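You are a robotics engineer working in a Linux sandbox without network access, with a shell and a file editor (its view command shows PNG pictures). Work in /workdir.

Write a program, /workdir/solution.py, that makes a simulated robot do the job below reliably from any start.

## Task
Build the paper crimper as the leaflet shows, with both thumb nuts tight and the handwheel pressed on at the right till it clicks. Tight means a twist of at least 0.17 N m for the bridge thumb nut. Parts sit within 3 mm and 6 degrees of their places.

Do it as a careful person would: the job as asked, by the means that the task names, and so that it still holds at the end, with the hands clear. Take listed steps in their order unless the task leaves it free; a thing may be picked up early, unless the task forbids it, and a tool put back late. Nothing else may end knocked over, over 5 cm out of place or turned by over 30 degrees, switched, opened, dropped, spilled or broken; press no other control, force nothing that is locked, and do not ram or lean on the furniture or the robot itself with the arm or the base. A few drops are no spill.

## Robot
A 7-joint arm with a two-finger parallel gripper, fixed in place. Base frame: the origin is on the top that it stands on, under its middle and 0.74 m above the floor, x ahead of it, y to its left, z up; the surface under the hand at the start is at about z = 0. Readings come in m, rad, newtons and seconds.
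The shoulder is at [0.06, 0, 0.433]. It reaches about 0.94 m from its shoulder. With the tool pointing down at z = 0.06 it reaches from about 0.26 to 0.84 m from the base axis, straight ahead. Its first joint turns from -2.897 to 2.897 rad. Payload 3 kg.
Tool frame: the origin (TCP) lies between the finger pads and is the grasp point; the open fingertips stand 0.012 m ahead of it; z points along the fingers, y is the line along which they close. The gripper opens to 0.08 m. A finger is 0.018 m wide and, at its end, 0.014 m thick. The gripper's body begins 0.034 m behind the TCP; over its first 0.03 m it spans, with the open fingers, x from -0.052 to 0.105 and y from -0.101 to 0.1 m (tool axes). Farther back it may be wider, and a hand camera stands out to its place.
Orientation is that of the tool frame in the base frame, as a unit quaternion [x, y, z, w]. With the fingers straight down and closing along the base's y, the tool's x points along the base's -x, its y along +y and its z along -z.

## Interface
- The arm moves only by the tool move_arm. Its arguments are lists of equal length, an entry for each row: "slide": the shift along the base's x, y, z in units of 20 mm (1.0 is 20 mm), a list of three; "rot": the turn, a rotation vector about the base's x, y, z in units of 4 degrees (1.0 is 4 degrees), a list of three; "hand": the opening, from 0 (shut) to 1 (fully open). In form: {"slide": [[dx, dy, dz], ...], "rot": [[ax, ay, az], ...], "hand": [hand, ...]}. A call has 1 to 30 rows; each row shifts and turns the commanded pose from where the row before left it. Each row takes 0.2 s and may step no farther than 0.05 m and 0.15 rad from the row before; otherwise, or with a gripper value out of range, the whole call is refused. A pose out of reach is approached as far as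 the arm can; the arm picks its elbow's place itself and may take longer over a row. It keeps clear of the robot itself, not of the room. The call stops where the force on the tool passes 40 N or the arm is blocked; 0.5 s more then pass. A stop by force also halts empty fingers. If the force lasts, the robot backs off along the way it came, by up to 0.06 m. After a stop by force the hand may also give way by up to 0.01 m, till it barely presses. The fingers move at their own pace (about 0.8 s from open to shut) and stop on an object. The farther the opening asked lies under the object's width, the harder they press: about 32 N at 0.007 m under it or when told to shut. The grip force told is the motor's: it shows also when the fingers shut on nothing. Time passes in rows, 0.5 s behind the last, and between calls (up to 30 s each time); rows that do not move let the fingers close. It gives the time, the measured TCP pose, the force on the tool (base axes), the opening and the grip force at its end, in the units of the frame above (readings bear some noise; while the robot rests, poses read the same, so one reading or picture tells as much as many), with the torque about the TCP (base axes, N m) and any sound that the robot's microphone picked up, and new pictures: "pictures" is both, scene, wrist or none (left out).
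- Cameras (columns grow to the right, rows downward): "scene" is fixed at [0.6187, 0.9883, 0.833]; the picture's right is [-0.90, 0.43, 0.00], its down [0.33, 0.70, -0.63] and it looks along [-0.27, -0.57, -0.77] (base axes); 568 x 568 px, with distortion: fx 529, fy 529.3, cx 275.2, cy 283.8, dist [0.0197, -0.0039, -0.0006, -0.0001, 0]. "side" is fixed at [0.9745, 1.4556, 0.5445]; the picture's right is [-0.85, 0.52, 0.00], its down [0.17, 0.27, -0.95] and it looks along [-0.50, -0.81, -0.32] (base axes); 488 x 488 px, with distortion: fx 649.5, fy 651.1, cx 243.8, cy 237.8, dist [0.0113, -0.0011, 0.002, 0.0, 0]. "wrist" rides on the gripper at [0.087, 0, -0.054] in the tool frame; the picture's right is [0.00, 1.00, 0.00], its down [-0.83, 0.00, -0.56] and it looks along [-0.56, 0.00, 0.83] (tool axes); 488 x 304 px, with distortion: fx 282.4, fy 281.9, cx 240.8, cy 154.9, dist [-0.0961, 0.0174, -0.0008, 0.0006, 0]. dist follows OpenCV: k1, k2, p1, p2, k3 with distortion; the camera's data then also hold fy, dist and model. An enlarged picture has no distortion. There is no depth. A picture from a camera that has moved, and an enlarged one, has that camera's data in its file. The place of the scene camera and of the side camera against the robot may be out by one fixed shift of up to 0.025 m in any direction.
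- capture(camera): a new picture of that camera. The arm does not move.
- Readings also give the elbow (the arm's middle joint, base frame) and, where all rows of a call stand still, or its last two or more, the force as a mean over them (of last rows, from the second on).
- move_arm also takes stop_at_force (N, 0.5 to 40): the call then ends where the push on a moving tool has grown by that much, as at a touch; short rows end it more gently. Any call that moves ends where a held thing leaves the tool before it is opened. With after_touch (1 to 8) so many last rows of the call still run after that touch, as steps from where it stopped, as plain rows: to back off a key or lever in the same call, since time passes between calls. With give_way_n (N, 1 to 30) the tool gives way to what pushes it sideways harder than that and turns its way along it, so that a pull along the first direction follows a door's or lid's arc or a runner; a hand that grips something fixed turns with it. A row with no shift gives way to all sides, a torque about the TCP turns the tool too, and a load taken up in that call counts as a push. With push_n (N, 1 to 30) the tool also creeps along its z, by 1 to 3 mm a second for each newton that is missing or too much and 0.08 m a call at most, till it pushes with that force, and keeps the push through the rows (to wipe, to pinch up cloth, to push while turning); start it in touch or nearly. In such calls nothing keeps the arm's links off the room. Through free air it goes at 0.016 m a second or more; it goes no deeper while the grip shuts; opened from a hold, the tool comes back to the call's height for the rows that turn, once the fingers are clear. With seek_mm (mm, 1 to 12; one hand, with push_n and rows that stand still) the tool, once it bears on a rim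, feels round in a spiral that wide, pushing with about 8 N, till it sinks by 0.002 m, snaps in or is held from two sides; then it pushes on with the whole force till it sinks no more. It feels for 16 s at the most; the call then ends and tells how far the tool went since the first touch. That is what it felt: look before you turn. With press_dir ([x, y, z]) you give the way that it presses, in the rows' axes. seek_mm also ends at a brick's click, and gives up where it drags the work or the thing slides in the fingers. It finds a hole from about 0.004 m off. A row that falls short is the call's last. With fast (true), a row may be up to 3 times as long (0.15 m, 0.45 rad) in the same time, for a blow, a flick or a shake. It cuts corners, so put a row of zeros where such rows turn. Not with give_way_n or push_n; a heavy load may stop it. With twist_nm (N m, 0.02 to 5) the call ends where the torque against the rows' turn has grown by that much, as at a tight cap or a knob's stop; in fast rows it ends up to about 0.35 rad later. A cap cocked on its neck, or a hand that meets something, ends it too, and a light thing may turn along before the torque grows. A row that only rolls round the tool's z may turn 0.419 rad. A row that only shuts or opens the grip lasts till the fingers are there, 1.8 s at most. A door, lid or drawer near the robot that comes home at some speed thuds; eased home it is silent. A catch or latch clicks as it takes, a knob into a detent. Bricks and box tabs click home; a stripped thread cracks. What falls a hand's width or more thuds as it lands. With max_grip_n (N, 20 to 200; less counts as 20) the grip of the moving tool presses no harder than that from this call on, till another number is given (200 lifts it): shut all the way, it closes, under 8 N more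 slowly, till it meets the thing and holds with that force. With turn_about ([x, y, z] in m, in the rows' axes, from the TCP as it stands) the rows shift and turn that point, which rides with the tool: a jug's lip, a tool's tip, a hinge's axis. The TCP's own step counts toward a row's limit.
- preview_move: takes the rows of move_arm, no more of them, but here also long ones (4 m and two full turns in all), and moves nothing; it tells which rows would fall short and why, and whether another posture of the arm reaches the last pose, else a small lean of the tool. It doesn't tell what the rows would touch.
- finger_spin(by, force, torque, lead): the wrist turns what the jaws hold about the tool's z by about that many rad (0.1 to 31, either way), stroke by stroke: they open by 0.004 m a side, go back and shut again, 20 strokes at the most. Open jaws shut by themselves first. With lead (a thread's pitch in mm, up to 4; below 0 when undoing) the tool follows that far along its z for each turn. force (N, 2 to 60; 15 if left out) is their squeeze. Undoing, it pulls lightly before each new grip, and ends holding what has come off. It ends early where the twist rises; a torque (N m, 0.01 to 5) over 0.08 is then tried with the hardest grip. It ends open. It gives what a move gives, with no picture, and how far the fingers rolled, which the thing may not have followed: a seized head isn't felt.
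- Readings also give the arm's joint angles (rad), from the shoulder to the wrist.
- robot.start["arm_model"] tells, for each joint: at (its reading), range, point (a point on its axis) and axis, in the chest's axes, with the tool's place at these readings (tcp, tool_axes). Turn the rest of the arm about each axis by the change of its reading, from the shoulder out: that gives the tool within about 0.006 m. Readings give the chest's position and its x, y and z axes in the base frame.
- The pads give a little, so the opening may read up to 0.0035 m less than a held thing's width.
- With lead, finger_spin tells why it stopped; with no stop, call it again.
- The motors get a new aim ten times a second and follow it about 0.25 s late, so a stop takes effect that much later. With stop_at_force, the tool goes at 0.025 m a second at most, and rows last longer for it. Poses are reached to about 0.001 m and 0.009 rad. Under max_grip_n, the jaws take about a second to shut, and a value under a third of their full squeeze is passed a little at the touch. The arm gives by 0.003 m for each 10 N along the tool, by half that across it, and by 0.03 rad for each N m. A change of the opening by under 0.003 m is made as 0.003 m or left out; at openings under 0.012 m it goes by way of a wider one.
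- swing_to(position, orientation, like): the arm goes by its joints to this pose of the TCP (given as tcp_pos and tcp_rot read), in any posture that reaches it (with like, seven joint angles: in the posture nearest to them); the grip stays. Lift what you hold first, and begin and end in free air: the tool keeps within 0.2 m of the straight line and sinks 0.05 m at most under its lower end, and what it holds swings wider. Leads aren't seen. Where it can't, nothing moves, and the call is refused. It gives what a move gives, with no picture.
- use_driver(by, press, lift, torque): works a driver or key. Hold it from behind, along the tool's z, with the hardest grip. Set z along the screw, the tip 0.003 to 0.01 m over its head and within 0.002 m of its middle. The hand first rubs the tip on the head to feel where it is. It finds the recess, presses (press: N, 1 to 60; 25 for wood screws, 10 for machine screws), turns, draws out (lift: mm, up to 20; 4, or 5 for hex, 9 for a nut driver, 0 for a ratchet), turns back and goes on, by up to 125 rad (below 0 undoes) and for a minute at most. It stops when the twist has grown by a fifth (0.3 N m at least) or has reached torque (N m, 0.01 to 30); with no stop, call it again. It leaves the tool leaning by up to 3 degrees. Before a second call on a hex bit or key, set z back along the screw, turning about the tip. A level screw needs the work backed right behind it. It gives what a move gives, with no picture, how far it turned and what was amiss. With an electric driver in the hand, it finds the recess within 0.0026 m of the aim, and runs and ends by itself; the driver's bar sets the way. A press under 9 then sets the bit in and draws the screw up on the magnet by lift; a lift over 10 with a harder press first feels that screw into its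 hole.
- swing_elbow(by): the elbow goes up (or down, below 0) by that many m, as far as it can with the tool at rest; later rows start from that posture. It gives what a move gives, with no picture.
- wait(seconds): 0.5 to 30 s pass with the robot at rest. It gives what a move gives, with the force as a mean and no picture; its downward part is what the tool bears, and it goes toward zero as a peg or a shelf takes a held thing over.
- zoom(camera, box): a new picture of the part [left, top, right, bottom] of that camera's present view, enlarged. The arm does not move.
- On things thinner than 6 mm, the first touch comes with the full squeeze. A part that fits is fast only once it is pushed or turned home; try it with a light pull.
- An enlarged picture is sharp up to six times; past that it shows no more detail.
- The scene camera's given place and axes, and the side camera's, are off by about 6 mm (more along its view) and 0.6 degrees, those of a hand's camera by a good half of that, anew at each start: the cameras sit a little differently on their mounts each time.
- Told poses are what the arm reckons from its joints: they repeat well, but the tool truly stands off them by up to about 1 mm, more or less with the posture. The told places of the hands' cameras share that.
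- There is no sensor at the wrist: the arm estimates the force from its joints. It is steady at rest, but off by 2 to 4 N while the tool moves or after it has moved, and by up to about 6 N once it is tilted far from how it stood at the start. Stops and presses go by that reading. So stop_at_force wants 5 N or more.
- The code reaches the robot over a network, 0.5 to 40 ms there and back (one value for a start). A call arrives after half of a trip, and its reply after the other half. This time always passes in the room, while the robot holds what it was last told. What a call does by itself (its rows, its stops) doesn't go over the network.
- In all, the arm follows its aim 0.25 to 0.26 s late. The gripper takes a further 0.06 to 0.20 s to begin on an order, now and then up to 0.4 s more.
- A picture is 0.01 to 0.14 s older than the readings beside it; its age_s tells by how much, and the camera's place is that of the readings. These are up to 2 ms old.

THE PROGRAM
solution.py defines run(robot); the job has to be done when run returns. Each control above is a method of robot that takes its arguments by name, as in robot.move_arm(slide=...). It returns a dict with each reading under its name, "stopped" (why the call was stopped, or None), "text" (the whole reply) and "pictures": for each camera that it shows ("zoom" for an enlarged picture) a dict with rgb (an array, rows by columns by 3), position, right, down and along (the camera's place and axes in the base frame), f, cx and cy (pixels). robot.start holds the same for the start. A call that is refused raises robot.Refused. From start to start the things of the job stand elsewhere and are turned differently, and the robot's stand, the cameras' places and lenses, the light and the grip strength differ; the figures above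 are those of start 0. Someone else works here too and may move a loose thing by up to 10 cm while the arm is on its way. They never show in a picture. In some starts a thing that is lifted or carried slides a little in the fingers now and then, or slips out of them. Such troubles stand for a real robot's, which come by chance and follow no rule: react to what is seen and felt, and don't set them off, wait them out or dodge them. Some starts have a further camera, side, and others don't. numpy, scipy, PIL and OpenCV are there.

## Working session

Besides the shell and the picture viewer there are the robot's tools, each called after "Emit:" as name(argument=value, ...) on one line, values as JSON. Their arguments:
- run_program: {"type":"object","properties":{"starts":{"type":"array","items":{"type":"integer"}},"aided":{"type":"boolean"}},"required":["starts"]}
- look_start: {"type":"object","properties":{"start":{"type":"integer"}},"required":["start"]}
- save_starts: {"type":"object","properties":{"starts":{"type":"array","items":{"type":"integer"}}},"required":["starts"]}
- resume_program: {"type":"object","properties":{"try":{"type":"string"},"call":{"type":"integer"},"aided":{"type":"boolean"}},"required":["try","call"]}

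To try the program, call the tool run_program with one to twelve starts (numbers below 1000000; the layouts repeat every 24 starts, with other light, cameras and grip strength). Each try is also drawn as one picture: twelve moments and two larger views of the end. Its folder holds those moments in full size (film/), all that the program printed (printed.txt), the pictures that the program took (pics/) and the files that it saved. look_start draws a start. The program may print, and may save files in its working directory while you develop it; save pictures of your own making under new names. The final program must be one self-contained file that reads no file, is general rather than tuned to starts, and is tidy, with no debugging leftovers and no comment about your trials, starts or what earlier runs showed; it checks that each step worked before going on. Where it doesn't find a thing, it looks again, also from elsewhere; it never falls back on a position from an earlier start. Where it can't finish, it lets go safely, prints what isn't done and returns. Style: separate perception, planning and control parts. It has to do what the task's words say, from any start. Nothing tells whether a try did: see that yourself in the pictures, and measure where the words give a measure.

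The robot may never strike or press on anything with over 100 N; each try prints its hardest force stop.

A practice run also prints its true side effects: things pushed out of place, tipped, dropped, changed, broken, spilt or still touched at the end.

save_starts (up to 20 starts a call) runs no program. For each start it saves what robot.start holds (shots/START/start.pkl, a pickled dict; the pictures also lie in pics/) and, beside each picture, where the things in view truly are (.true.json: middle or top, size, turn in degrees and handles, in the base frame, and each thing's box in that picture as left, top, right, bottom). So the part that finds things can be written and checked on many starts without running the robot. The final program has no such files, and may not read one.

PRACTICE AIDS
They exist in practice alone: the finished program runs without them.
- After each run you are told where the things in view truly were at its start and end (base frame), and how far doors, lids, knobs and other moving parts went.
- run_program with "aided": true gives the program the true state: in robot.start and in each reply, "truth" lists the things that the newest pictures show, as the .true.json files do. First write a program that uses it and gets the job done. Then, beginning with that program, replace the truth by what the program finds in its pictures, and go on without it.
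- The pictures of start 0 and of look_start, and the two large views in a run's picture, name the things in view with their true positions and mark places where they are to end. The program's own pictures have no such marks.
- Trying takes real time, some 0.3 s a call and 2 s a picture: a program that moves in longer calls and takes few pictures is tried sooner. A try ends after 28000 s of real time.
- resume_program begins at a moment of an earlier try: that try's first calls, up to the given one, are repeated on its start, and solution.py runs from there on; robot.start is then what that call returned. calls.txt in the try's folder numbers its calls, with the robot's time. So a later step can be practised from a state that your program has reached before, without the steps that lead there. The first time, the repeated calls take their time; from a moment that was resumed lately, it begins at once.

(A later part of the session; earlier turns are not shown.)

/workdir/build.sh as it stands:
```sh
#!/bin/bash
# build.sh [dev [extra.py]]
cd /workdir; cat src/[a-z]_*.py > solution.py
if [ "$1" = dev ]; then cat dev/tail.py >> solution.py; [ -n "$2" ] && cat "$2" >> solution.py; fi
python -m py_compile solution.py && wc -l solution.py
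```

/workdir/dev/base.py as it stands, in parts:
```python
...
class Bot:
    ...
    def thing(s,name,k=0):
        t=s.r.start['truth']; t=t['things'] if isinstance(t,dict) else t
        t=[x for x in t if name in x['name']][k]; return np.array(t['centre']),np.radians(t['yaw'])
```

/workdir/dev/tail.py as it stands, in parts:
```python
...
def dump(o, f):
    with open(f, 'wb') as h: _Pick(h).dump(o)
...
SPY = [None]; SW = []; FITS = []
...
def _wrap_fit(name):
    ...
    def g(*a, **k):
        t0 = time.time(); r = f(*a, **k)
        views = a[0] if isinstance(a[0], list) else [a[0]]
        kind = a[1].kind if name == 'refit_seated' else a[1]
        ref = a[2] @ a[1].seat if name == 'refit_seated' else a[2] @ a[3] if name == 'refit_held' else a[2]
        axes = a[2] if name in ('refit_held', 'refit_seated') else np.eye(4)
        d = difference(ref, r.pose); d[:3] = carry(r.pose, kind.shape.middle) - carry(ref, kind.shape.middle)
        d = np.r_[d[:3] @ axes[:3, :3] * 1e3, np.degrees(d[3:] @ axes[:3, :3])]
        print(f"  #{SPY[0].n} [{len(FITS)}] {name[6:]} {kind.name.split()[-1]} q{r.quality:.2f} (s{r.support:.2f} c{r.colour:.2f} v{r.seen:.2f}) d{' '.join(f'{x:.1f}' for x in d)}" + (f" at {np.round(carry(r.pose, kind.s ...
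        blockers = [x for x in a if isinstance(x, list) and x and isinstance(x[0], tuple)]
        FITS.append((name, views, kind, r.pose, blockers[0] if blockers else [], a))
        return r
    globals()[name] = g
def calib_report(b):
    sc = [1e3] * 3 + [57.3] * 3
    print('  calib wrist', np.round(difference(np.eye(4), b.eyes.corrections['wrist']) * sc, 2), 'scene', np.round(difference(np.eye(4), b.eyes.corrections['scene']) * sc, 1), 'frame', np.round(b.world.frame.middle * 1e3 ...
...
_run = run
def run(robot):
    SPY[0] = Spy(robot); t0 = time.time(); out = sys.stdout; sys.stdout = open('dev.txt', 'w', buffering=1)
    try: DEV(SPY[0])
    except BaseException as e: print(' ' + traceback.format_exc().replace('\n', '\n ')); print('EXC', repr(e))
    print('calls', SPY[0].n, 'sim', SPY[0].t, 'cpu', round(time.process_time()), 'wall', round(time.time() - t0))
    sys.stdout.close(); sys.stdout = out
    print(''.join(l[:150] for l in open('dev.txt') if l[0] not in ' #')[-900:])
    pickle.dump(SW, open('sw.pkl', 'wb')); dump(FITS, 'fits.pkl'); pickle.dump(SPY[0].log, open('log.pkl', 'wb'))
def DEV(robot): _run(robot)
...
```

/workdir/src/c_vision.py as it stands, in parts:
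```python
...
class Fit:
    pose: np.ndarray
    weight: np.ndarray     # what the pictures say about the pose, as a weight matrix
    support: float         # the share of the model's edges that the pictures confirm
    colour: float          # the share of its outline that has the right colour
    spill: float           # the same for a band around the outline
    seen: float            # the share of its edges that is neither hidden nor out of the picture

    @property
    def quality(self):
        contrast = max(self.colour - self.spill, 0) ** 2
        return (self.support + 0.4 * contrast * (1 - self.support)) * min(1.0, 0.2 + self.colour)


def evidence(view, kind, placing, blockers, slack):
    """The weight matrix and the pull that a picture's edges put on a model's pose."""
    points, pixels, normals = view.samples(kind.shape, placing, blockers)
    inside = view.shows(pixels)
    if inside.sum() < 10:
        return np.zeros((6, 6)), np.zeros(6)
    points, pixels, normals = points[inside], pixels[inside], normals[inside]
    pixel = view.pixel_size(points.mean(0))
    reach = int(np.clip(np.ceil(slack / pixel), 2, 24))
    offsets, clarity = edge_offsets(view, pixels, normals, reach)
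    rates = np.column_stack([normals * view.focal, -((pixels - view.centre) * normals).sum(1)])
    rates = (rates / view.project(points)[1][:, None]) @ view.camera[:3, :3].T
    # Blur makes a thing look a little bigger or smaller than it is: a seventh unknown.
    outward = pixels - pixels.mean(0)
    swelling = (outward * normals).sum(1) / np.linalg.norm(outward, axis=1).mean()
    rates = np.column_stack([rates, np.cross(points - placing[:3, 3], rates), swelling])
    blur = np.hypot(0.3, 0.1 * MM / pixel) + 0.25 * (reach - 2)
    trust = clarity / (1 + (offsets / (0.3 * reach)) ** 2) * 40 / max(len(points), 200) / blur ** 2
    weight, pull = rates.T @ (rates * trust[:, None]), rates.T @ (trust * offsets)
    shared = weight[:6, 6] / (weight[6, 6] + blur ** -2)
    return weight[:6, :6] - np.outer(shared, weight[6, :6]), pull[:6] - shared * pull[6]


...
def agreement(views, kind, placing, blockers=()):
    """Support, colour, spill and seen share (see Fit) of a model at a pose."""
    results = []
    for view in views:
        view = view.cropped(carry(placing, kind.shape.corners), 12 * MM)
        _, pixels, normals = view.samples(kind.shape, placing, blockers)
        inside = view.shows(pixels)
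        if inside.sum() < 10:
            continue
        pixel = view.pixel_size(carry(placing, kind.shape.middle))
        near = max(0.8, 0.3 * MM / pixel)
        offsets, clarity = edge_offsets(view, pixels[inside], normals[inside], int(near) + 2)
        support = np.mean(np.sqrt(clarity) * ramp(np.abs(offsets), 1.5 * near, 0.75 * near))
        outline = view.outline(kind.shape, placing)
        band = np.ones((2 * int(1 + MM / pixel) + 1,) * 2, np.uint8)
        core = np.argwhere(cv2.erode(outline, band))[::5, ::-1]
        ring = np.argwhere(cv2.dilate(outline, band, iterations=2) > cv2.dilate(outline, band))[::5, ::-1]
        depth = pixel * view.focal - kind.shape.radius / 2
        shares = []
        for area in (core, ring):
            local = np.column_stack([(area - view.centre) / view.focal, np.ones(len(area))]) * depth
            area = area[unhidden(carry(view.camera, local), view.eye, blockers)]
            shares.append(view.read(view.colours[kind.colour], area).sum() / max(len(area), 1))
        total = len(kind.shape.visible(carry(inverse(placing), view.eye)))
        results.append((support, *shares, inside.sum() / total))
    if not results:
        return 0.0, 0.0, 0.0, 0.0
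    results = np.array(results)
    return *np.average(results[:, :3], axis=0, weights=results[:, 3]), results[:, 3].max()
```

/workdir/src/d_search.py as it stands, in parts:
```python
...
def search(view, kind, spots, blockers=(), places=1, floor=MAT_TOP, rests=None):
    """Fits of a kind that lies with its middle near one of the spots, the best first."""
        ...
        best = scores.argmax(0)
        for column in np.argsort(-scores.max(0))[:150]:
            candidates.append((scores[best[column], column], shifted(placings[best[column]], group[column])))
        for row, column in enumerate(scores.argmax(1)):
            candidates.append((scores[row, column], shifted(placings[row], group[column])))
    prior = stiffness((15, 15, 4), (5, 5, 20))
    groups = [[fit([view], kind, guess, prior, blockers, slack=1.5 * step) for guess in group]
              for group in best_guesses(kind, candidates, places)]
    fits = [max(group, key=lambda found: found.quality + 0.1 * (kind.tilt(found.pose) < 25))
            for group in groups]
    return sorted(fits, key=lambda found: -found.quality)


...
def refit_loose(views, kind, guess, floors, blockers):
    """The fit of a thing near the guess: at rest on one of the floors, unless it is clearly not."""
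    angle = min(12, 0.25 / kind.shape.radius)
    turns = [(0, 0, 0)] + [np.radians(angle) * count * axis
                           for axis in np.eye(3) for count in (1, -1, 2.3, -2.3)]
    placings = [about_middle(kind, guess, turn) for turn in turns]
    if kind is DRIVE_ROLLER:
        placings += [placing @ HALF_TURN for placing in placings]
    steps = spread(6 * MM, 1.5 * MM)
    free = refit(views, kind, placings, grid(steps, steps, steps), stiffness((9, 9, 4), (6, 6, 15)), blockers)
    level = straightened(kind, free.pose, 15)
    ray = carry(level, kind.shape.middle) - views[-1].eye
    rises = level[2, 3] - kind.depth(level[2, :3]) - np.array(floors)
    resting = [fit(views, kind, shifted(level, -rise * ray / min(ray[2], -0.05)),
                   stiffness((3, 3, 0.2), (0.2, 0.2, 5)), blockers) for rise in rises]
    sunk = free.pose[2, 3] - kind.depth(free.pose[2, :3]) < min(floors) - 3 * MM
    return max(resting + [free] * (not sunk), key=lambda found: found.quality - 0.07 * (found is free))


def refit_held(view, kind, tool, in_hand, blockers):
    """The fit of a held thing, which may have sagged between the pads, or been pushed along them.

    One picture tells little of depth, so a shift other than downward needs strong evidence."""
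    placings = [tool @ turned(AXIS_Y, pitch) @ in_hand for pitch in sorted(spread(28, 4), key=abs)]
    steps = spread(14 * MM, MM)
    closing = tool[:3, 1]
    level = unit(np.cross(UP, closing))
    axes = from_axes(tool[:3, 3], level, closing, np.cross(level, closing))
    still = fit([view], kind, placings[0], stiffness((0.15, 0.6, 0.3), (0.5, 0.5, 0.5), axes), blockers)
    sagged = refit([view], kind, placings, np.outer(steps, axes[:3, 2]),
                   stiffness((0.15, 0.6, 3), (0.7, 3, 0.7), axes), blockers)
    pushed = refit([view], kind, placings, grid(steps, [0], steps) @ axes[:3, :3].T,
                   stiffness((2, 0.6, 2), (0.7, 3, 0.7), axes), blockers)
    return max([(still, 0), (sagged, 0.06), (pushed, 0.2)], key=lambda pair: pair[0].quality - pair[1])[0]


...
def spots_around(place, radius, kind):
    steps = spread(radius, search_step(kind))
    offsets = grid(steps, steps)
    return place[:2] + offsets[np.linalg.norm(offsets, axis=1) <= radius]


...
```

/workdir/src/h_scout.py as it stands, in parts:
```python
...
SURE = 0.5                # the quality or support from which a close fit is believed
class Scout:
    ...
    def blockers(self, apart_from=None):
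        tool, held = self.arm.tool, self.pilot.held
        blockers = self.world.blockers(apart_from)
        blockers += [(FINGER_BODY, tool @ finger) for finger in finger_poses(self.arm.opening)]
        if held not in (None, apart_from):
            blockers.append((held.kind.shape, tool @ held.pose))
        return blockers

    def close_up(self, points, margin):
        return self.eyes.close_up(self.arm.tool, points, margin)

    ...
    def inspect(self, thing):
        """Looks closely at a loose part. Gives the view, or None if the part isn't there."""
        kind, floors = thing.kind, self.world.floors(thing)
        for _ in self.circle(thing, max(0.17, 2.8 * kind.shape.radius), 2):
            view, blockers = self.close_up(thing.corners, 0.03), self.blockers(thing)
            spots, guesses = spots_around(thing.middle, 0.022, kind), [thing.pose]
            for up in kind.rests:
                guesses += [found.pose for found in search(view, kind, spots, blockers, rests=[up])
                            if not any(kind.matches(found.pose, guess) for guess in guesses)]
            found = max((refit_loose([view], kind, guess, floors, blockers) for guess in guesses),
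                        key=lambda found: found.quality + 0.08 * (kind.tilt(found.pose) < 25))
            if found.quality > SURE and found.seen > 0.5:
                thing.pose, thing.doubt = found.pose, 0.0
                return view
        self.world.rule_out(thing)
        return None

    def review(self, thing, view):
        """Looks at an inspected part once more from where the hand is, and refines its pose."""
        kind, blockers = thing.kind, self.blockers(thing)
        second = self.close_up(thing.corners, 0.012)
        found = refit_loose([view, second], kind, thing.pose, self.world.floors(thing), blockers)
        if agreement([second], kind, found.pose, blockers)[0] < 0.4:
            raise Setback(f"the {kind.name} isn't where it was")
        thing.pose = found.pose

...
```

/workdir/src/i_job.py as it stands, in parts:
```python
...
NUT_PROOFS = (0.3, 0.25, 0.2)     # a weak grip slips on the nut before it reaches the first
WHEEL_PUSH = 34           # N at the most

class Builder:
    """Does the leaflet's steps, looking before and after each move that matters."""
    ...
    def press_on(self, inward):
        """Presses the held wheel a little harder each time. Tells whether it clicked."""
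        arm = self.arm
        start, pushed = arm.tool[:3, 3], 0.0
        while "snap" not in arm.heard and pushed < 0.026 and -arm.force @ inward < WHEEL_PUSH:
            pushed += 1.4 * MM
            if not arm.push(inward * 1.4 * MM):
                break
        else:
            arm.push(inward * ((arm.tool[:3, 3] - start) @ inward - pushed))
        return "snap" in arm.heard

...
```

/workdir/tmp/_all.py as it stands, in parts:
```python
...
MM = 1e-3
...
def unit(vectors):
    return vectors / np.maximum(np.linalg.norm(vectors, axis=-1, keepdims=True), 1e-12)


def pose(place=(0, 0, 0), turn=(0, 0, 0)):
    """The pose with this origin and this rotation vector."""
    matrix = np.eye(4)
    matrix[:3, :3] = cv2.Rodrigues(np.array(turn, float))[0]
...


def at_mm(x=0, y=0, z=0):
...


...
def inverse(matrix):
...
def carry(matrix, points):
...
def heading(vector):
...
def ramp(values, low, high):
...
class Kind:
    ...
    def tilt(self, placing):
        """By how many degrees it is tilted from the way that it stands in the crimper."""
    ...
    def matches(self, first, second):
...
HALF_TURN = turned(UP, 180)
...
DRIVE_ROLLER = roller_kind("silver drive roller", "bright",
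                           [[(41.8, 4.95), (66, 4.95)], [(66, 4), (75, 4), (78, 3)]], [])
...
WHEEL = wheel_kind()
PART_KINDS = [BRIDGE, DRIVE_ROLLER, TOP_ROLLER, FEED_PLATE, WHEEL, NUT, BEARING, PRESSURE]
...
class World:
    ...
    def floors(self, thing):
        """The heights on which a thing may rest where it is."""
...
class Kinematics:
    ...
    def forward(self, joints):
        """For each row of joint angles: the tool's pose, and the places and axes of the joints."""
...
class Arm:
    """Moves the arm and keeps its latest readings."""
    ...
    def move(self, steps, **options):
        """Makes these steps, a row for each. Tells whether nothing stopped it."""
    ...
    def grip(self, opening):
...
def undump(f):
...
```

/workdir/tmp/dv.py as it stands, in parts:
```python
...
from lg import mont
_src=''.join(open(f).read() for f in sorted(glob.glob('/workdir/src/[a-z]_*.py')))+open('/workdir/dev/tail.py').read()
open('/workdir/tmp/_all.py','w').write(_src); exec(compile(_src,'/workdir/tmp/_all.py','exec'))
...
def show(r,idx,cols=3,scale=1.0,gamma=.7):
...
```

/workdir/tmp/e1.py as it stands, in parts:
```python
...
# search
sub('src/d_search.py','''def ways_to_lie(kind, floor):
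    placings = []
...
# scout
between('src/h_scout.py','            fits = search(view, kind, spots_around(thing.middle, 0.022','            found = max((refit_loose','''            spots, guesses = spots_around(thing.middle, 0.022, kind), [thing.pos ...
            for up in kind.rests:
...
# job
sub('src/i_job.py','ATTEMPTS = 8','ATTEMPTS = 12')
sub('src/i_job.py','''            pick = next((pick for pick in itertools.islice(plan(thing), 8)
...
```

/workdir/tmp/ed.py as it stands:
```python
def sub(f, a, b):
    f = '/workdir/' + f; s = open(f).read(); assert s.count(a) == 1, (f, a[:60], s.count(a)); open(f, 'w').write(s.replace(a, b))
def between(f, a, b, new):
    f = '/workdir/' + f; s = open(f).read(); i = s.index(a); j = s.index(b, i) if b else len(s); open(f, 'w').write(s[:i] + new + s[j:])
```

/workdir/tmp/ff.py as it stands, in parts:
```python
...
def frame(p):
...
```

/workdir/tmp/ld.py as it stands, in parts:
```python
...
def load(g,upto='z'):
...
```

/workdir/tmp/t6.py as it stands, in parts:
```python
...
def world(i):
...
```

View /workdir/tmp/a.png

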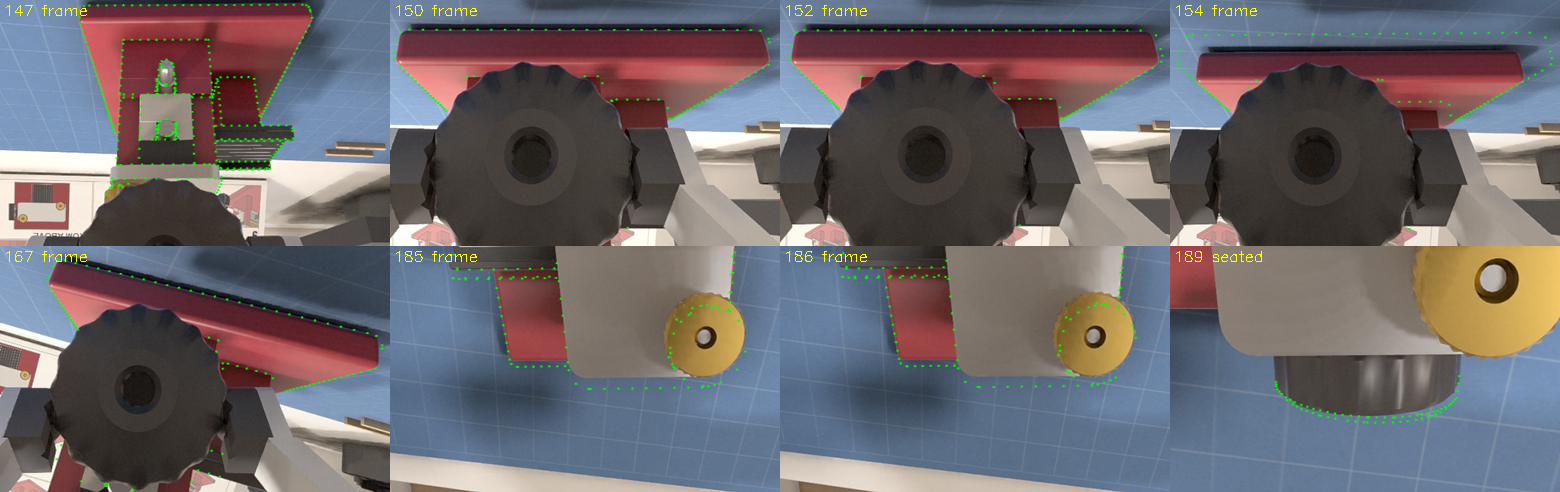

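```bash
cd /workdir/tmp; cat > wh.py <<'E'
from dv import *
np.set_printoptions(precision=1,suppress=True,linewidth=170)
for d in sys.argv[1:]:
    L=pickle.load(open(d+'/log.pkl','rb'))
    for f in sorted(glob.glob(d+'/state_*.pkl'),key=lambda f:int(f.split('_')[-1][:-4])):
        n=int(f.split('_')[-1][:-4])
        if n<330: continue
        b,name,a=undump(f)
        if name!='enter' or a[0].kind is not WHEEL: continue
        F=b.world.frame.pose; H=b.pilot.held.pose; seat=F@a[0].seat
        T=inverse(F)@b.arm.tool
        print(d[-10:],n,'tool z in frame',np.round(T[:3,2],2),'x',np.round(T[:3,0],2),'inhand',H[:3,3]*1e3)
        for i in range(n,n+9):
            nm,kw,o=L[i]
            if nm!='move_arm' or kw['hand'][0]>0: break
            tool=pose(o['tcp_pos'],Rotation.from_quat(o['tcp_rot']).as_rotvec()); w=inverse(seat)@tool@H
            print('   ',i+1,len(kw['hand']),w[:3,3]*1e3,'ax',np.degrees(w[1:3,0]),'F',np.array(o['ft_force'])@F[:3,:3],'T',np.round(np.array(o['ft_torque'])@F[:3,:3]*100),o.get('heard') or '')
E
python wh.py ../runs/031_start{0,3,4,6,7,8,10,11}
```

```text
031_start0 480 tool z in frame [-0.5 -0.  -0.9] x [ 0.9 -0.  -0.5] inhand [-3.3 -0.7  8.2]
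    481 11 [0.4 0.3 0.2] ax [-0.2 -0.1] F [ 1.6 -0.5 -1.4] T [ 16.  -2. -24.] 
    482 1 [0.4 0.3 0.3] ax [-0.3  0. ] F [ 5.2  0.2 -2. ] T [ 14.  -7. -22.] 
    483 1 [0.6 0.3 0.7] ax [-0.5  0.2] F [ 8.4  1.9 -3.1] T [ 10.  -5. -25.] 
    484 1 [0.6 0.3 0.7] ax [-0.5  0.2] F [ 9.3  0.8 -2.6] T [ 10.  -2. -23.] 
    485 1 [0.6 0.3 1. ] ax [-0.3  0.6] F [14.   2.1 -4.7] T [ 14.  -8. -25.] 
    486 1 [0.4 0.1 1.7] ax [-0.2  0.6] F [17.2  2.7 -5.4] T [ 14. -11. -21.] 
    487 1 [ 0.3 -0.2  2.2] ax [-0.3  0.7] F [20.1  4.2 -6.8] T [ 12. -11. -17.] 
    488 1 [ 0.2 -0.3  2.2] ax [-0.3  0.9] F [21.3  3.3 -6.1] T [ 14. -10. -16.] 
    489 1 [ 0.1 -0.4  2.3] ax [-0.4  1. ] F [25.2  4.5 -7.4] T [ 18. -13. -20.] 
031_start0 508 tool z in frame [-0.5  0.  -0.9] x [ 0.9 -0.  -0.5] inhand [-3.4 -0.2  8.1]
    509 11 [0.1 0.7 0.1] ax [0.2 0.1] F [ 1.5  0.4 -1.4] T [ 11.  13. -11.] 
    510 1 [-1.2  0.2 -0. ] ax [0.2 0.1] F [ 1.7  0.  -0.7] T [ 15.  12. -12.] 
    511 1 [-2.5 -0.  -0.2] ax [0.2 0.1] F [ 1.   0.  -0.5] T [  9.  11. -10.] 
    512 1 [-3.6  1.  -0.1] ax [0.2 0.1] F [ 1.2 -0.4  0.3] T [ 11.   4. -11.] 
    513 1 [-5.2  0.4  0.2] ax [0.2 0.1] F [ 0.8 -0.4  0.4] T [14. -3. -8.] 
    514 1 [-7.   0.6  0.3] ax [0.2 0.1] F [-0.1  0.  -0.5] T [  2.  -6. -11.] 
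    515 1 [-8.4  0.6  0.1] ax [0.2 0.1] F [ 0.1 -0.  -1. ] T [  4.  -5. -17.] 
    516 1 [-10.    0.2   0.1] ax [0.2 0.1] F [ 0.2 -0.  -0.6] T [  3.  -2. -16.] 
    517 1 [-10.8   0.9  -0.1] ax [0.2 0.1] F [-0.  -0.2 -0.5] T [  5.  -9. -16.] 
031_start0 567 tool z in frame [-0.6  0.2 -0.8] x [ 0.8  0.1 -0.5] inhand [ 1.  -0.4 14.7]
    568 11 [0.7 0.  0.2] ax [0.  0.3] F [ 3.6 -0.1 -2. ] T [22.  0. -9.] 
    569 1 [ 0.7 -0.2  0.4] ax [-0.1  0.4] F [ 6.4 -0.4 -2.4] T [ 25.  -7. -11.] 
    570 1 [ 0.8 -0.8  1.3] ax [-0.4  0.8] F [10.1  1.4 -2.8] T [ 11. -17. -18.] 
    571 1 [ 0.8 -0.6  1.3] ax [-0.4  0.8] F [11.5  1.1 -2.6] T [ 11. -21. -16.] 
    572 1 [ 0.7 -0.7  1.6] ax [-0.5  0.9] F [14.4  1.8 -3.1] T [ 11. -19. -20.] 
    573 1 [ 0.6 -0.8  2. ] ax [-0.6  1.1] F [16.5  2.8 -4.3] T [  8. -23. -23.] 
    574 1 [ 0.7 -0.8  2. ] ax [-0.6  1.2] F [17.5  1.5 -3.2] T [ 11. -21. -23.] 
    575 1 [ 0.6 -0.9  2.1] ax [-0.7  1.3] F [20.6  3.1 -4.3] T [  9. -25. -25.] 
    576 1 [-0.5 -1.3  3.1] ax [-0.8  1.5] F [22.7  2.8 -2.4] T [ 13. -27. -27.] 
031_start0 646 tool z in frame [-0.2 -0.  -1. ] x [-1.   0.   0.2] inhand [4.  0.4 6.8]
    647 11 [ 0.5 -0.5 -0.1] ax [0.1 0.1] F [0.6 0.8 2.5] T [ 15.  -7. -12.] 
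    648 1 [-1.  -0.5 -0.2] ax [0.1 0.1] F [1.2 1.5 3.3] T [ 21.  -3. -13.] 
    649 1 [-1.8 -0.6 -0.1] ax [0.1 0.1] F [2.8 1.2 2.5] T [ 23.  -2. -13.] 
    650 1 [-3.  -0.7  0. ] ax [0.1 0.1] F [3.2 1.4 2.4] T [ 24. -17. -14.] snap
    651 1 [-3.8 -0.2  0.4] ax [0.1 0.2] F [1.1 1.3 3.6] T [ 23. -17. -15.] 
031_start3 441 tool z in frame [-0.2 -0.  -1. ] x [-1.  -0.   0.2] inhand [3.9 0.7 6. ]
    442 11 [-0.3 -0.4  0.1] ax [0.1 0.3] F [ 3.1 -0.7  0.1] T [ 4. 19. -5.] 
    443 1 [-1.4 -0.1  0.4] ax [0.1 0.3] F [ 5.  -0.4 -1.1] T [ 2. 24. -9.] snap
    444 1 [-1.4 -0.1  0.4] ax [0.1 0.3] F [ 4.8 -0.6 -1.1] T [-0. 25. -7.] 
031_start4 401 tool z in frame [-0.3  0.  -0.9] x [-0.9 -0.   0.3] inhand [ 3.8 -0.3  5.9]
    402 11 [-0.3  0.3 -0.6] ax [ 0.1 -0.3] F [-0.6  0.4 -0.7] T [  2.   3. -29.] snap
    403 1 [-0.3  0.3 -0.7] ax [ 0.1 -0.3] F [-0.1  0.5 -0.5] T [  3.   4. -29.] 
031_start6 448 tool z in frame [-0.3 -0.  -0.9] x [-0.9 -0.   0.3] inhand [ 3.8 -1.3  1.7]
    449 11 [ 0.7  0.6 -0.4] ax [ 0.  -0.1] F [ 2.   1.6 -1.3] T [29. 16.  9.] 
    450 1 [-0.4  0.4 -0.1] ax [0.  0.1] F [ 2.9  0.1 -2.5] T [22. -8.  6.] snap
    451 1 [-0.7  0.5 -0.2] ax [0.  0.2] F [ 2.4 -0.8 -2.7] T [22. -8.  8.] 
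031_start7 393 tool z in frame [-0.1  0.  -1. ] x [-1.   0.   0.1] inhand [4.2 0.3 7.8]
    394 11 [ 1.7 -0.1 -0.3] ax [-0.3 -0. ] F [2.4 0.1 0.9] T [19. 17.  4.] 
    395 1 [ 0.7 -0.1 -0.5] ax [-0.2 -0.1] F [ 5.9 -0.1 -0.9] T [16. 24.  0.] snap
    396 1 [ 0.8 -0.3 -0.4] ax [-0.3  0. ] F [ 4.2  1.  -1.8] T [18. 20. -2.] 
031_start8 393 tool z in frame [-0.2  0.  -1. ] x [-1.   0.   0.2] inhand [ 1.6 -0.2  8.7]
    394 11 [ 0.8 -0.2  0.1] ax [-0.  -0.1] F [ 0.8  0.4 -3.3] T [ 13. -42. -20.] 
    395 1 [-0.4 -0.2 -0.3] ax [-0.  -0.1] F [ 1.9  0.7 -5.7] T [ 19. -43. -14.] snap
    396 1 [-0.4 -0.2 -0.4] ax [-0.  -0.1] F [ 1.8  0.4 -5.5] T [ 19. -41. -14.] 
31_start10 394 tool z in frame [-0.2  0.  -1. ] x [-1.   0.   0.2] inhand [3.6 0.2 8.5]
    395 12 [ 1.   0.1 -0.8] ax [-0.1 -0. ] F [ 3.2  1.8 -0.7] T [-9. 10. -6.] 
    396 1 [ 0.2  0.1 -0.8] ax [ 0.  -0.1] F [5.7 1.8 0.1] T [-16.  14.  13.] snap
    397 1 [ 0.2  0.1 -0.8] ax [ 0.  -0.1] F [4.  1.7 0.3] T [-15.  12.  10.] 
31_start11 394 tool z in frame [-0.2 -0.  -1. ] x [-1.   0.   0.2] inhand [3.9 0.9 5.9]
    395 11 [0.5 0.4 0.2] ax [-0.  -0.1] F [ 5.  -0.3  1.4] T [24. 33.  2.] 
    396 1 [-0.6  1.   0.6] ax [-0.3  0.2] F [3.6 2.4 1.1] T [21. 28. -9.] snap
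    397 1 [-0.6  1.   0.6] ax [-0.3  0. ] F [3.4 2.8 1.2] T [ 21.  25. -11.] 
```

```bash
cd /workdir/tmp; python -c "
from dv import *
show((31,0),[136,139,142,143,146,148,159,162,180,184,187,175],4,0.8,.5)"
```

```text
(no output)
```

View /workdir/tmp/a.png

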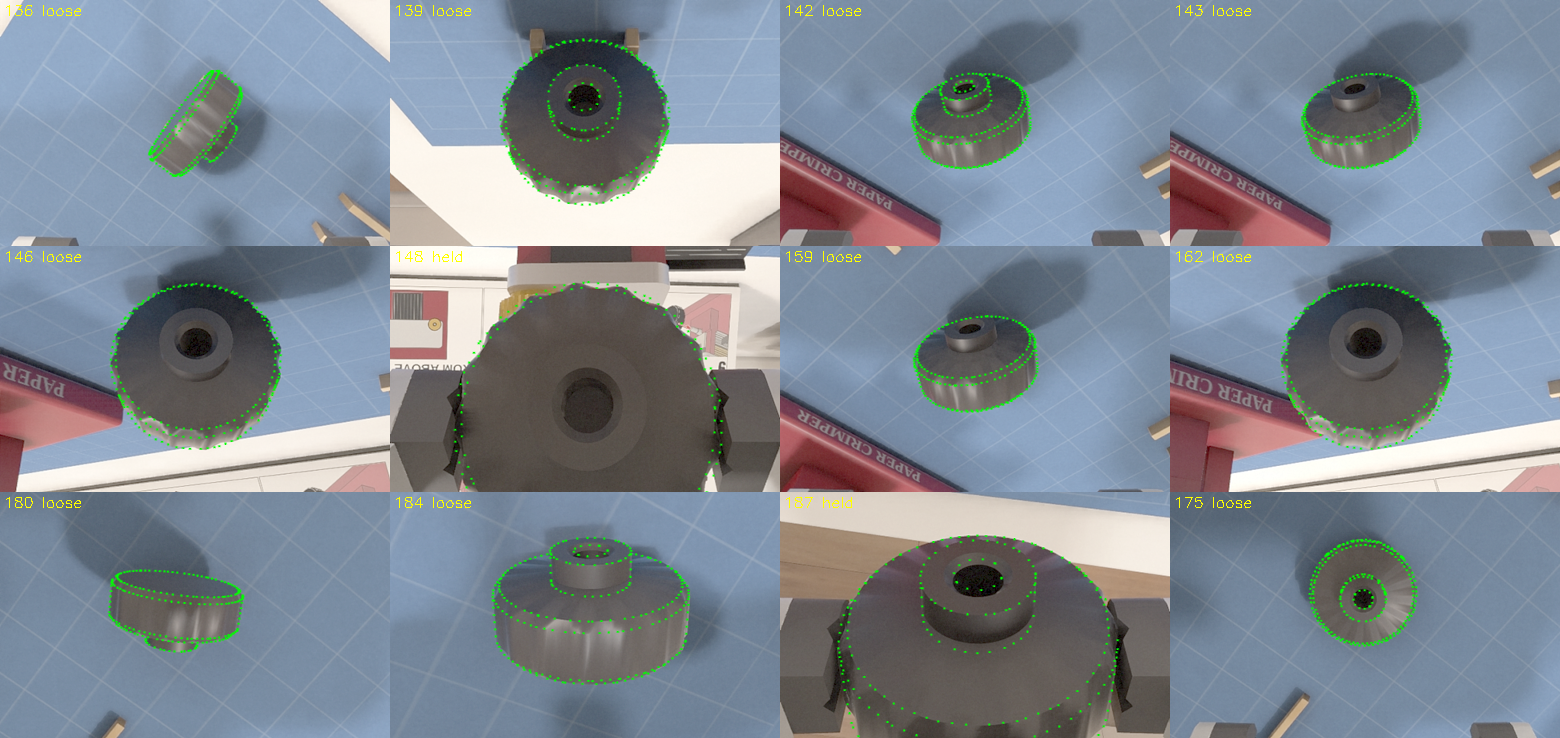

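```bash
cd /workdir/tmp; cat > e2.py <<'E'
from ed import *
f='src/c_vision.py'
sub(f,'''    seen: float            # the share of its edges that is neither hidden nor out of the picture
''','''    seen: float            # the share of its edges that is neither hidden nor out of the picture
    explained: float       # how much of the pictures' edges it accounts for
''')
sub(f,'''def evidence(view''','''def best_of(fits, favour):
    """Of rival fits of one thing, the one that is borne out best and also explains the most."""
    most = max(found.explained for found in fits) + 1e-9
    return max(fits, key=lambda found: found.quality * (found.explained / most) ** 0.5 + favour(found))


def evidence(view''')
sub(f,'"""Support, colour, spill and seen share (see Fit) of a model at a pose."""','"""How well the pictures agree with a model at a pose: the measures of a Fit."""')
sub(f,'''        support = np.mean(np.sqrt(clarity) * ramp(np.abs(offsets), 1.5 * near, 0.75 * near))
''','''        support = np.sqrt(clarity) * ramp(np.abs(offsets), 1.5 * near, 0.75 * near)
        edges = pixels[inside] + offsets[:, None] * normals[inside]
        cells = np.unique(np.floor(edges * pixel / (2 * MM)), axis=0, return_inverse=True)[1].ravel()
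        explained = np.zeros(len(cells))
        np.maximum.at(explained, cells, support)
''')
sub(f,"results.append((support, *shares, inside.sum() / total))","results.append((support.mean(), *shares, inside.sum() / total, explained.sum()))")
sub(f,"return 0.0, 0.0, 0.0, 0.0\n","return 0.0, 0.0, 0.0, 0.0, 0.0\n")
sub(f,"weights=results[:, 3]), results[:, 3].max()","weights=results[:, 3]), *results[:, 3:].max(0)")
f='src/h_scout.py'
between(f,"            spots, guesses = spots_around(thing.middle","            if found.quality > SURE and found.seen > 0.5","""            found = identify(view, kind, thing.pose, floors, blockers)
""")
f='src/d_search.py'
sub(f,'''    if kind is DRIVE_ROLLER:
        placings += [placing @ HALF_TURN for placing in placings]
''','')
sub(f,'''def refit_held(''','''def identify(view, kind, guess, floors, blockers):
    """The fit of a thing that lies near the guess, whichever way up and whichever way round."""
    spots, guesses = spots_around(carry(guess, kind.shape.middle), 0.022, kind), [guess]
    for up in kind.rests:
        guesses += [found.pose for found in search(view, kind, spots, blockers, rests=[up])
                    if not any(kind.matches(found.pose, other) for other in guesses)]
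    fits = [refit_loose([view], kind, placing, floors, blockers) for placing in guesses]
    if kind in (DRIVE_ROLLER, WHEEL):
        waist = at_mm(*kind.waist)
        other_way = best_of(fits, lambda _: 0).pose @ waist @ HALF_TURN @ inverse(waist)
        fits.append(refit_loose([view], kind, other_way, floors, blockers))
    return best_of(fits, lambda found: 0.06 * (kind.tilt(found.pose) < 25))


def refit_held(''')
sub('src/i_job.py',"WHEEL_PUSH = 34 ","WHEEL_PUSH = 22 ")
sub('src/i_job.py',"pushed < 0.026","pushed < 0.02")
f='dev/tail.py'
sub(f,"v{r.seen:.2f}) d","v{r.seen:.2f} e{r.explained:.0f}) d")
sub(f,'''if name == 'refit_loose' else ''))''','''+ f" up{np.round(r.pose[2, :3], 1)}" if name == 'refit_loose' else ''))''')
sub(f,'''def calib_report''','''IDS = []
_identify = identify
def identify(*a):
    r = _identify(*a); kind = a[1]; m = carry(r.pose, kind.shape.middle); tr = ''
    if SPY[0].truth:
        ts = [t for t in SPY[0].truth if kind.name.split()[-1] in t['name'].split()[-1] and kind.name.split()[-2] in t['name']]
        if ts:
            t = min(ts, key=lambda t: np.linalg.norm(m - t['centre'])); tr = f"truth off {np.round((m - t['centre']) * 1e3)} tilt {t.get('tilt')} yaw {t.get('yaw')}"
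    print(f"  #{SPY[0].n} ID{len(IDS)} {kind.name} q{r.quality:.2f} up{np.round(r.pose[2, :3], 1)} hd{heading(r.pose[:3, 0]):.0f} {tr}")
    IDS.append((a, r.pose, SPY[0].truth)); return r
def calib_report''')
sub(f,"dump(FITS, 'fits.pkl');","dump(FITS, 'fits.pkl'); dump(IDS, 'ids.pkl');")
E
python e2.py; cat > ../dev/drop.py <<'E'
import random
def DEV(robot):
    rnd = random.Random(int(abs(robot.start['tcp_pos'][0]) * 1e4) + SEED)
    left = {k: 1 for k in PART_KINDS if rnd.random() < CHANCE}
    _swing = Arm.swing; B = [None]
    _init = Builder.__init__
    def init(s, r): _init(s, r); B[0] = s
    Builder.__init__ = init
    def swing(arm, tool, joints):
        p = B[0].pilot
        if p.held is not None and left.get(p.held.kind):
            left[p.held.kind] -= 1
            share = rnd.choice([0, 0.15, 0.3, 0.5, 0.7])
            q = arm.joints + (joints - arm.joints) * share; K = B[0].planner.kinematics
            if share: _swing(arm, K.forward(q[None])[0][0], q)
            nxt = K.forward((q + (joints - q) * 0.2)[None])[0][0]
            d = unit(nxt[:3, 3] - arm.tool[:3, 3]) * rnd.choice([0.002, 0.01, 0.02])
            print(f"DROP {p.held.kind.name} at {np.round(arm.tool[:3, 3], 3)} share {share} v{np.linalg.norm(d) * 5:.2f}")
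            arm.asked = min(p.width + 0.012, 0.08); arm.move(np.tile([*d, 0, 0, 0], (3, 1))); arm.grip(0)
            arm.stopped = 'left the tool'
            return True
        return _swing(arm, tool, joints)
    Arm.swing = swing
    _run(robot)
SEED, CHANCE = 1, 0.6
E
cat > id1.py <<'E'
from dv import *
import dv
class S: n=0; truth=None
SPY[0]=S
F=fits((31,0))
for i in (136,142,159,173,180):
    name,views,kind,T,B,a=F[i]; print(i); identify(views[0],kind,a[2],a[3],a[4])
E
sed -i 's/^_wrap_fit = None//' id1.py; python id1.py; cd ..; ./build.sh dev dev/drop.py
```

```text
136
  #0 [0] loose handwheel q0.76 (s0.64 c0.93 v1.00 e116) d-0.5 0.4 1.8 -0.2 2.7 0.1 at [403.1 777.4  33.8] up[ 0. -0.  1.]
  #0 [1] loose handwheel q0.24 (s0.25 c0.56 v1.00 e68) d1.2 0.7 10.5 22.2 -21.5 108.2 at [406.5 771.5  28.7] up[-0.9 -0.   0.4]
  #0 [2] loose handwheel q0.25 (s0.27 c0.56 v1.00 e59) d0.6 3.7 6.0 14.6 16.3 -84.8 at [405.6 774.7  24. ] up[0.9 0.  0.4]
  #0 [3] loose handwheel q0.55 (s0.45 c0.80 v1.00 e93) d-0.0 -0.0 0.0 -0.0 0.0 0.0 at [402.9 785.4  33.8] up[0. 0. 1.]
  #0 ID0 handwheel q0.76 up[ 0. -0.  1.] hd92 
142
  #0 [4] loose handwheel q0.73 (s0.60 c0.94 v1.00 e126) d0.4 2.5 0.0 -0.0 -0.0 0.4 at [343.2 341.3  30.8] up[-0.  0.  1.]
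  #0 [5] loose handwheel q0.75 (s0.63 c0.94 v1.00 e102) d-0.0 0.0 -0.0 1.8 -0.8 -0.0 at [336.2 345.3  30.8] up[ 0. -0.  1.]
  #0 [6] loose handwheel q0.46 (s0.30 c0.94 v1.00 e73) d0.3 -2.7 4.9 1.1 -10.8 -4.3 at [332.  351.4  25.3] up[-1.  -0.   0.2]
  #0 [7] loose handwheel q0.56 (s0.35 c0.92 v1.00 e62) d0.8 -0.6 4.0 0.1 -12.5 1.9 at [337.6 346.   24.6] up[ 1.  -0.  -0.2]
  #0 [8] loose handwheel q0.75 (s0.63 c0.94 v1.00 e102) d-0.0 0.0 -0.0 -0.0 -0.0 0.0 at [336.2 345.3  30.8] up[ 0. -0.  1.]
  #0 ID1 handwheel q0.73 up[-0.  0.  1.] hd150 
159
  #0 [9] loose handwheel q0.73 (s0.61 c0.95 v1.00 e94) d-0.5 0.6 -0.0 -0.0 -0.0 -0.9 at [342.3 339.4  30.8] up[0. 0. 1.]
  #0 [10] loose handwheel q0.36 (s0.21 c0.93 v1.00 e66) d-0.9 0.7 -1.3 2.0 3.5 -12.0 at [336.4 347.7  18. ] up[-1. -0.  0.]
  #0 [11] loose handwheel q0.57 (s0.38 c0.92 v1.00 e76) d0.1 -1.2 3.4 -28.3 7.7 170.8 at [343.2 340.   23.3] up[ 1.  -0.   0.3]
  #0 [12] loose handwheel q0.72 (s0.58 c0.95 v1.00 e118) d0.0 -0.0 -0.0 0.0 0.0 -0.0 at [349.2 335.2  30.8] up[-0. -0.  1.]
  #0 ID2 handwheel q0.72 up[-0. -0.  1.] hd149 
173
  #0 [13] loose handwheel q0.52 (s0.24 c0.97 v1.00 e63) d-8.4 -8.7 -0.0 -0.0 -0.0 -59.7 at [332.9 250.   18. ] up[1. 0. 0.]
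  #0 [14] loose handwheel q0.40 (s0.23 c0.90 v1.00 e62) d5.1 -0.0 4.4 -8.8 19.6 1.6 at [328.9 245.   35.7] up[-0.4  0.   0.9]
  #0 [15] loose handwheel q0.77 (s0.62 c0.99 v1.00 e149) d-0.1 -0.0 0.1 -0.3 1.5 -7.4 at [334.2 251.8  18. ] up[-1.  0.  0.]
  #0 [16] loose handwheel q0.57 (s0.31 c0.97 v1.00 e70) d-0.4 0.7 1.4 -0.5 5.0 155.7 at [332.7 250.3  18. ] up[1. 0. 0.]
  #0 [17] loose handwheel q0.58 (s0.33 c0.97 v1.00 e76) d-1.6 -1.4 8.0 -0.0 0.1 0.2 at [332.6 250.3  18. ] up[ 1.  0. -0.]
  #0 ID3 handwheel q0.77 up[-1.  0.  0.] hd35 
180
  #0 [18] loose handwheel q0.80 (s0.70 c0.94 v1.00 e116) d3.5 -5.9 0.0 -0.0 -0.0 2.8 at [337.  248.6  30.8] up[-0.  0.  1.]
  #0 [19] loose handwheel q0.80 (s0.70 c0.94 v1.00 e116) d0.1 0.1 -0.6 1.7 1.1 0.0 at [337.  248.6  30.8] up[-0.  0.  1.]
  #0 [20] loose handwheel q0.29 (s0.25 c0.66 v1.00 e73) d-1.5 -1.4 10.4 -51.2 -8.0 -155.3 at [336.4 243.4  27.6] up[-0.9 -0.   0.5]
  #0 [21] loose handwheel q0.29 (s0.24 c0.66 v1.00 e51) d0.8 -1.5 4.1 -0.9 23.7 13.3 at [333.1 242.5  21.2] up[ 0.9 -0.   0.4]
  #0 [22] loose handwheel q0.64 (s0.53 c0.88 v1.00 e104) d-0.0 0.0 -0.0 0.0 0.0 -0.0 at [330.3 244.3  30.8] up[ 0. -0.  1.]
  #0 ID4 handwheel q0.80 up[-0.  0.  1.] hd-147 
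2617 solution.py
```

```bash
cd /workdir/tmp; cat > e2.py <<'E'
from ed import *
f='src/d_search.py'
between(f,"def identify(","def refit_held(",'''def reversals(views, kind, found, floors, blockers):
    """The fit of a thing turned end for end, if it is of a kind that looks much the same so."""
    waist = at_mm(*kind.waist)
    guess = found.pose @ waist @ HALF_TURN @ inverse(waist)
    return [refit_loose(views, kind, guess, floors, blockers)] if kind in (DRIVE_ROLLER, WHEEL) else []


def identify(view, kind, guess, floors, blockers):
    """The fit of a thing that lies near the guess, whichever way up and whichever way round."""
    spots, guesses = spots_around(carry(guess, kind.shape.middle), 0.022, kind), [guess]
    for up in kind.rests:
        guesses += [found.pose for found in search(view, kind, spots, blockers, rests=[up])
                    if not any(kind.matches(found.pose, other) for other in guesses)]
    fits = [refit_loose([view], kind, placing, floors, blockers) for placing in guesses]
    return best_of(kind, fits + reversals([view], kind, best_of(kind, fits), floors, blockers))


''')
between('src/c_vision.py',"def best_of(","def evidence(",'''def best_of(kind, fits):
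    """Of rival fits of one thing, the one that is borne out best and also explains the most."""
    most = max(found.explained for found in fits) + 1e-9
    return max(fits, key=lambda found: found.quality * (found.explained / most) ** 0.5
               + 0.06 * (kind.tilt(found.pose) < 25))


''')
sub(f,'''    fits = [max(group, key=lambda found: found.quality + 0.1 * (kind.tilt(found.pose) < 25))
            for group in groups]
    return sorted(fits, key=lambda found: -found.quality)''','''    fits = [max(group, key=lambda found: found.quality + 0.1 * (kind.tilt(found.pose) < 25))
            for group in groups]
    return sorted(fits, key=lambda found: -found.quality)''')
sub('src/h_scout.py','''        kind, blockers = thing.kind, self.blockers(thing)
        second = self.close_up(thing.corners, 0.012)
        found = refit_loose([view, second], kind, thing.pose, self.world.floors(thing), blockers)
        if agreement([second], kind''','''        kind, floors, blockers = thing.kind, self.world.floors(thing), self.blockers(thing)
        views = [view, self.close_up(thing.corners, 0.012)]
        found = refit_loose(views, kind, thing.pose, floors, blockers)
        found = best_of(kind, [found, *reversals(views, kind, found, floors, blockers)])
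        if agreement(views[1:], kind''')
sub('src/c_vision.py',"weights=results[:, 3]), *results[:, 3:].max(0)","weights=results[:, 3]), results[:, 3].max(), results[:, 4].sum()")
E
python e2.py; cd ..; ./build.sh dev dev/drop.py
```

```text
2622 solution.py
```

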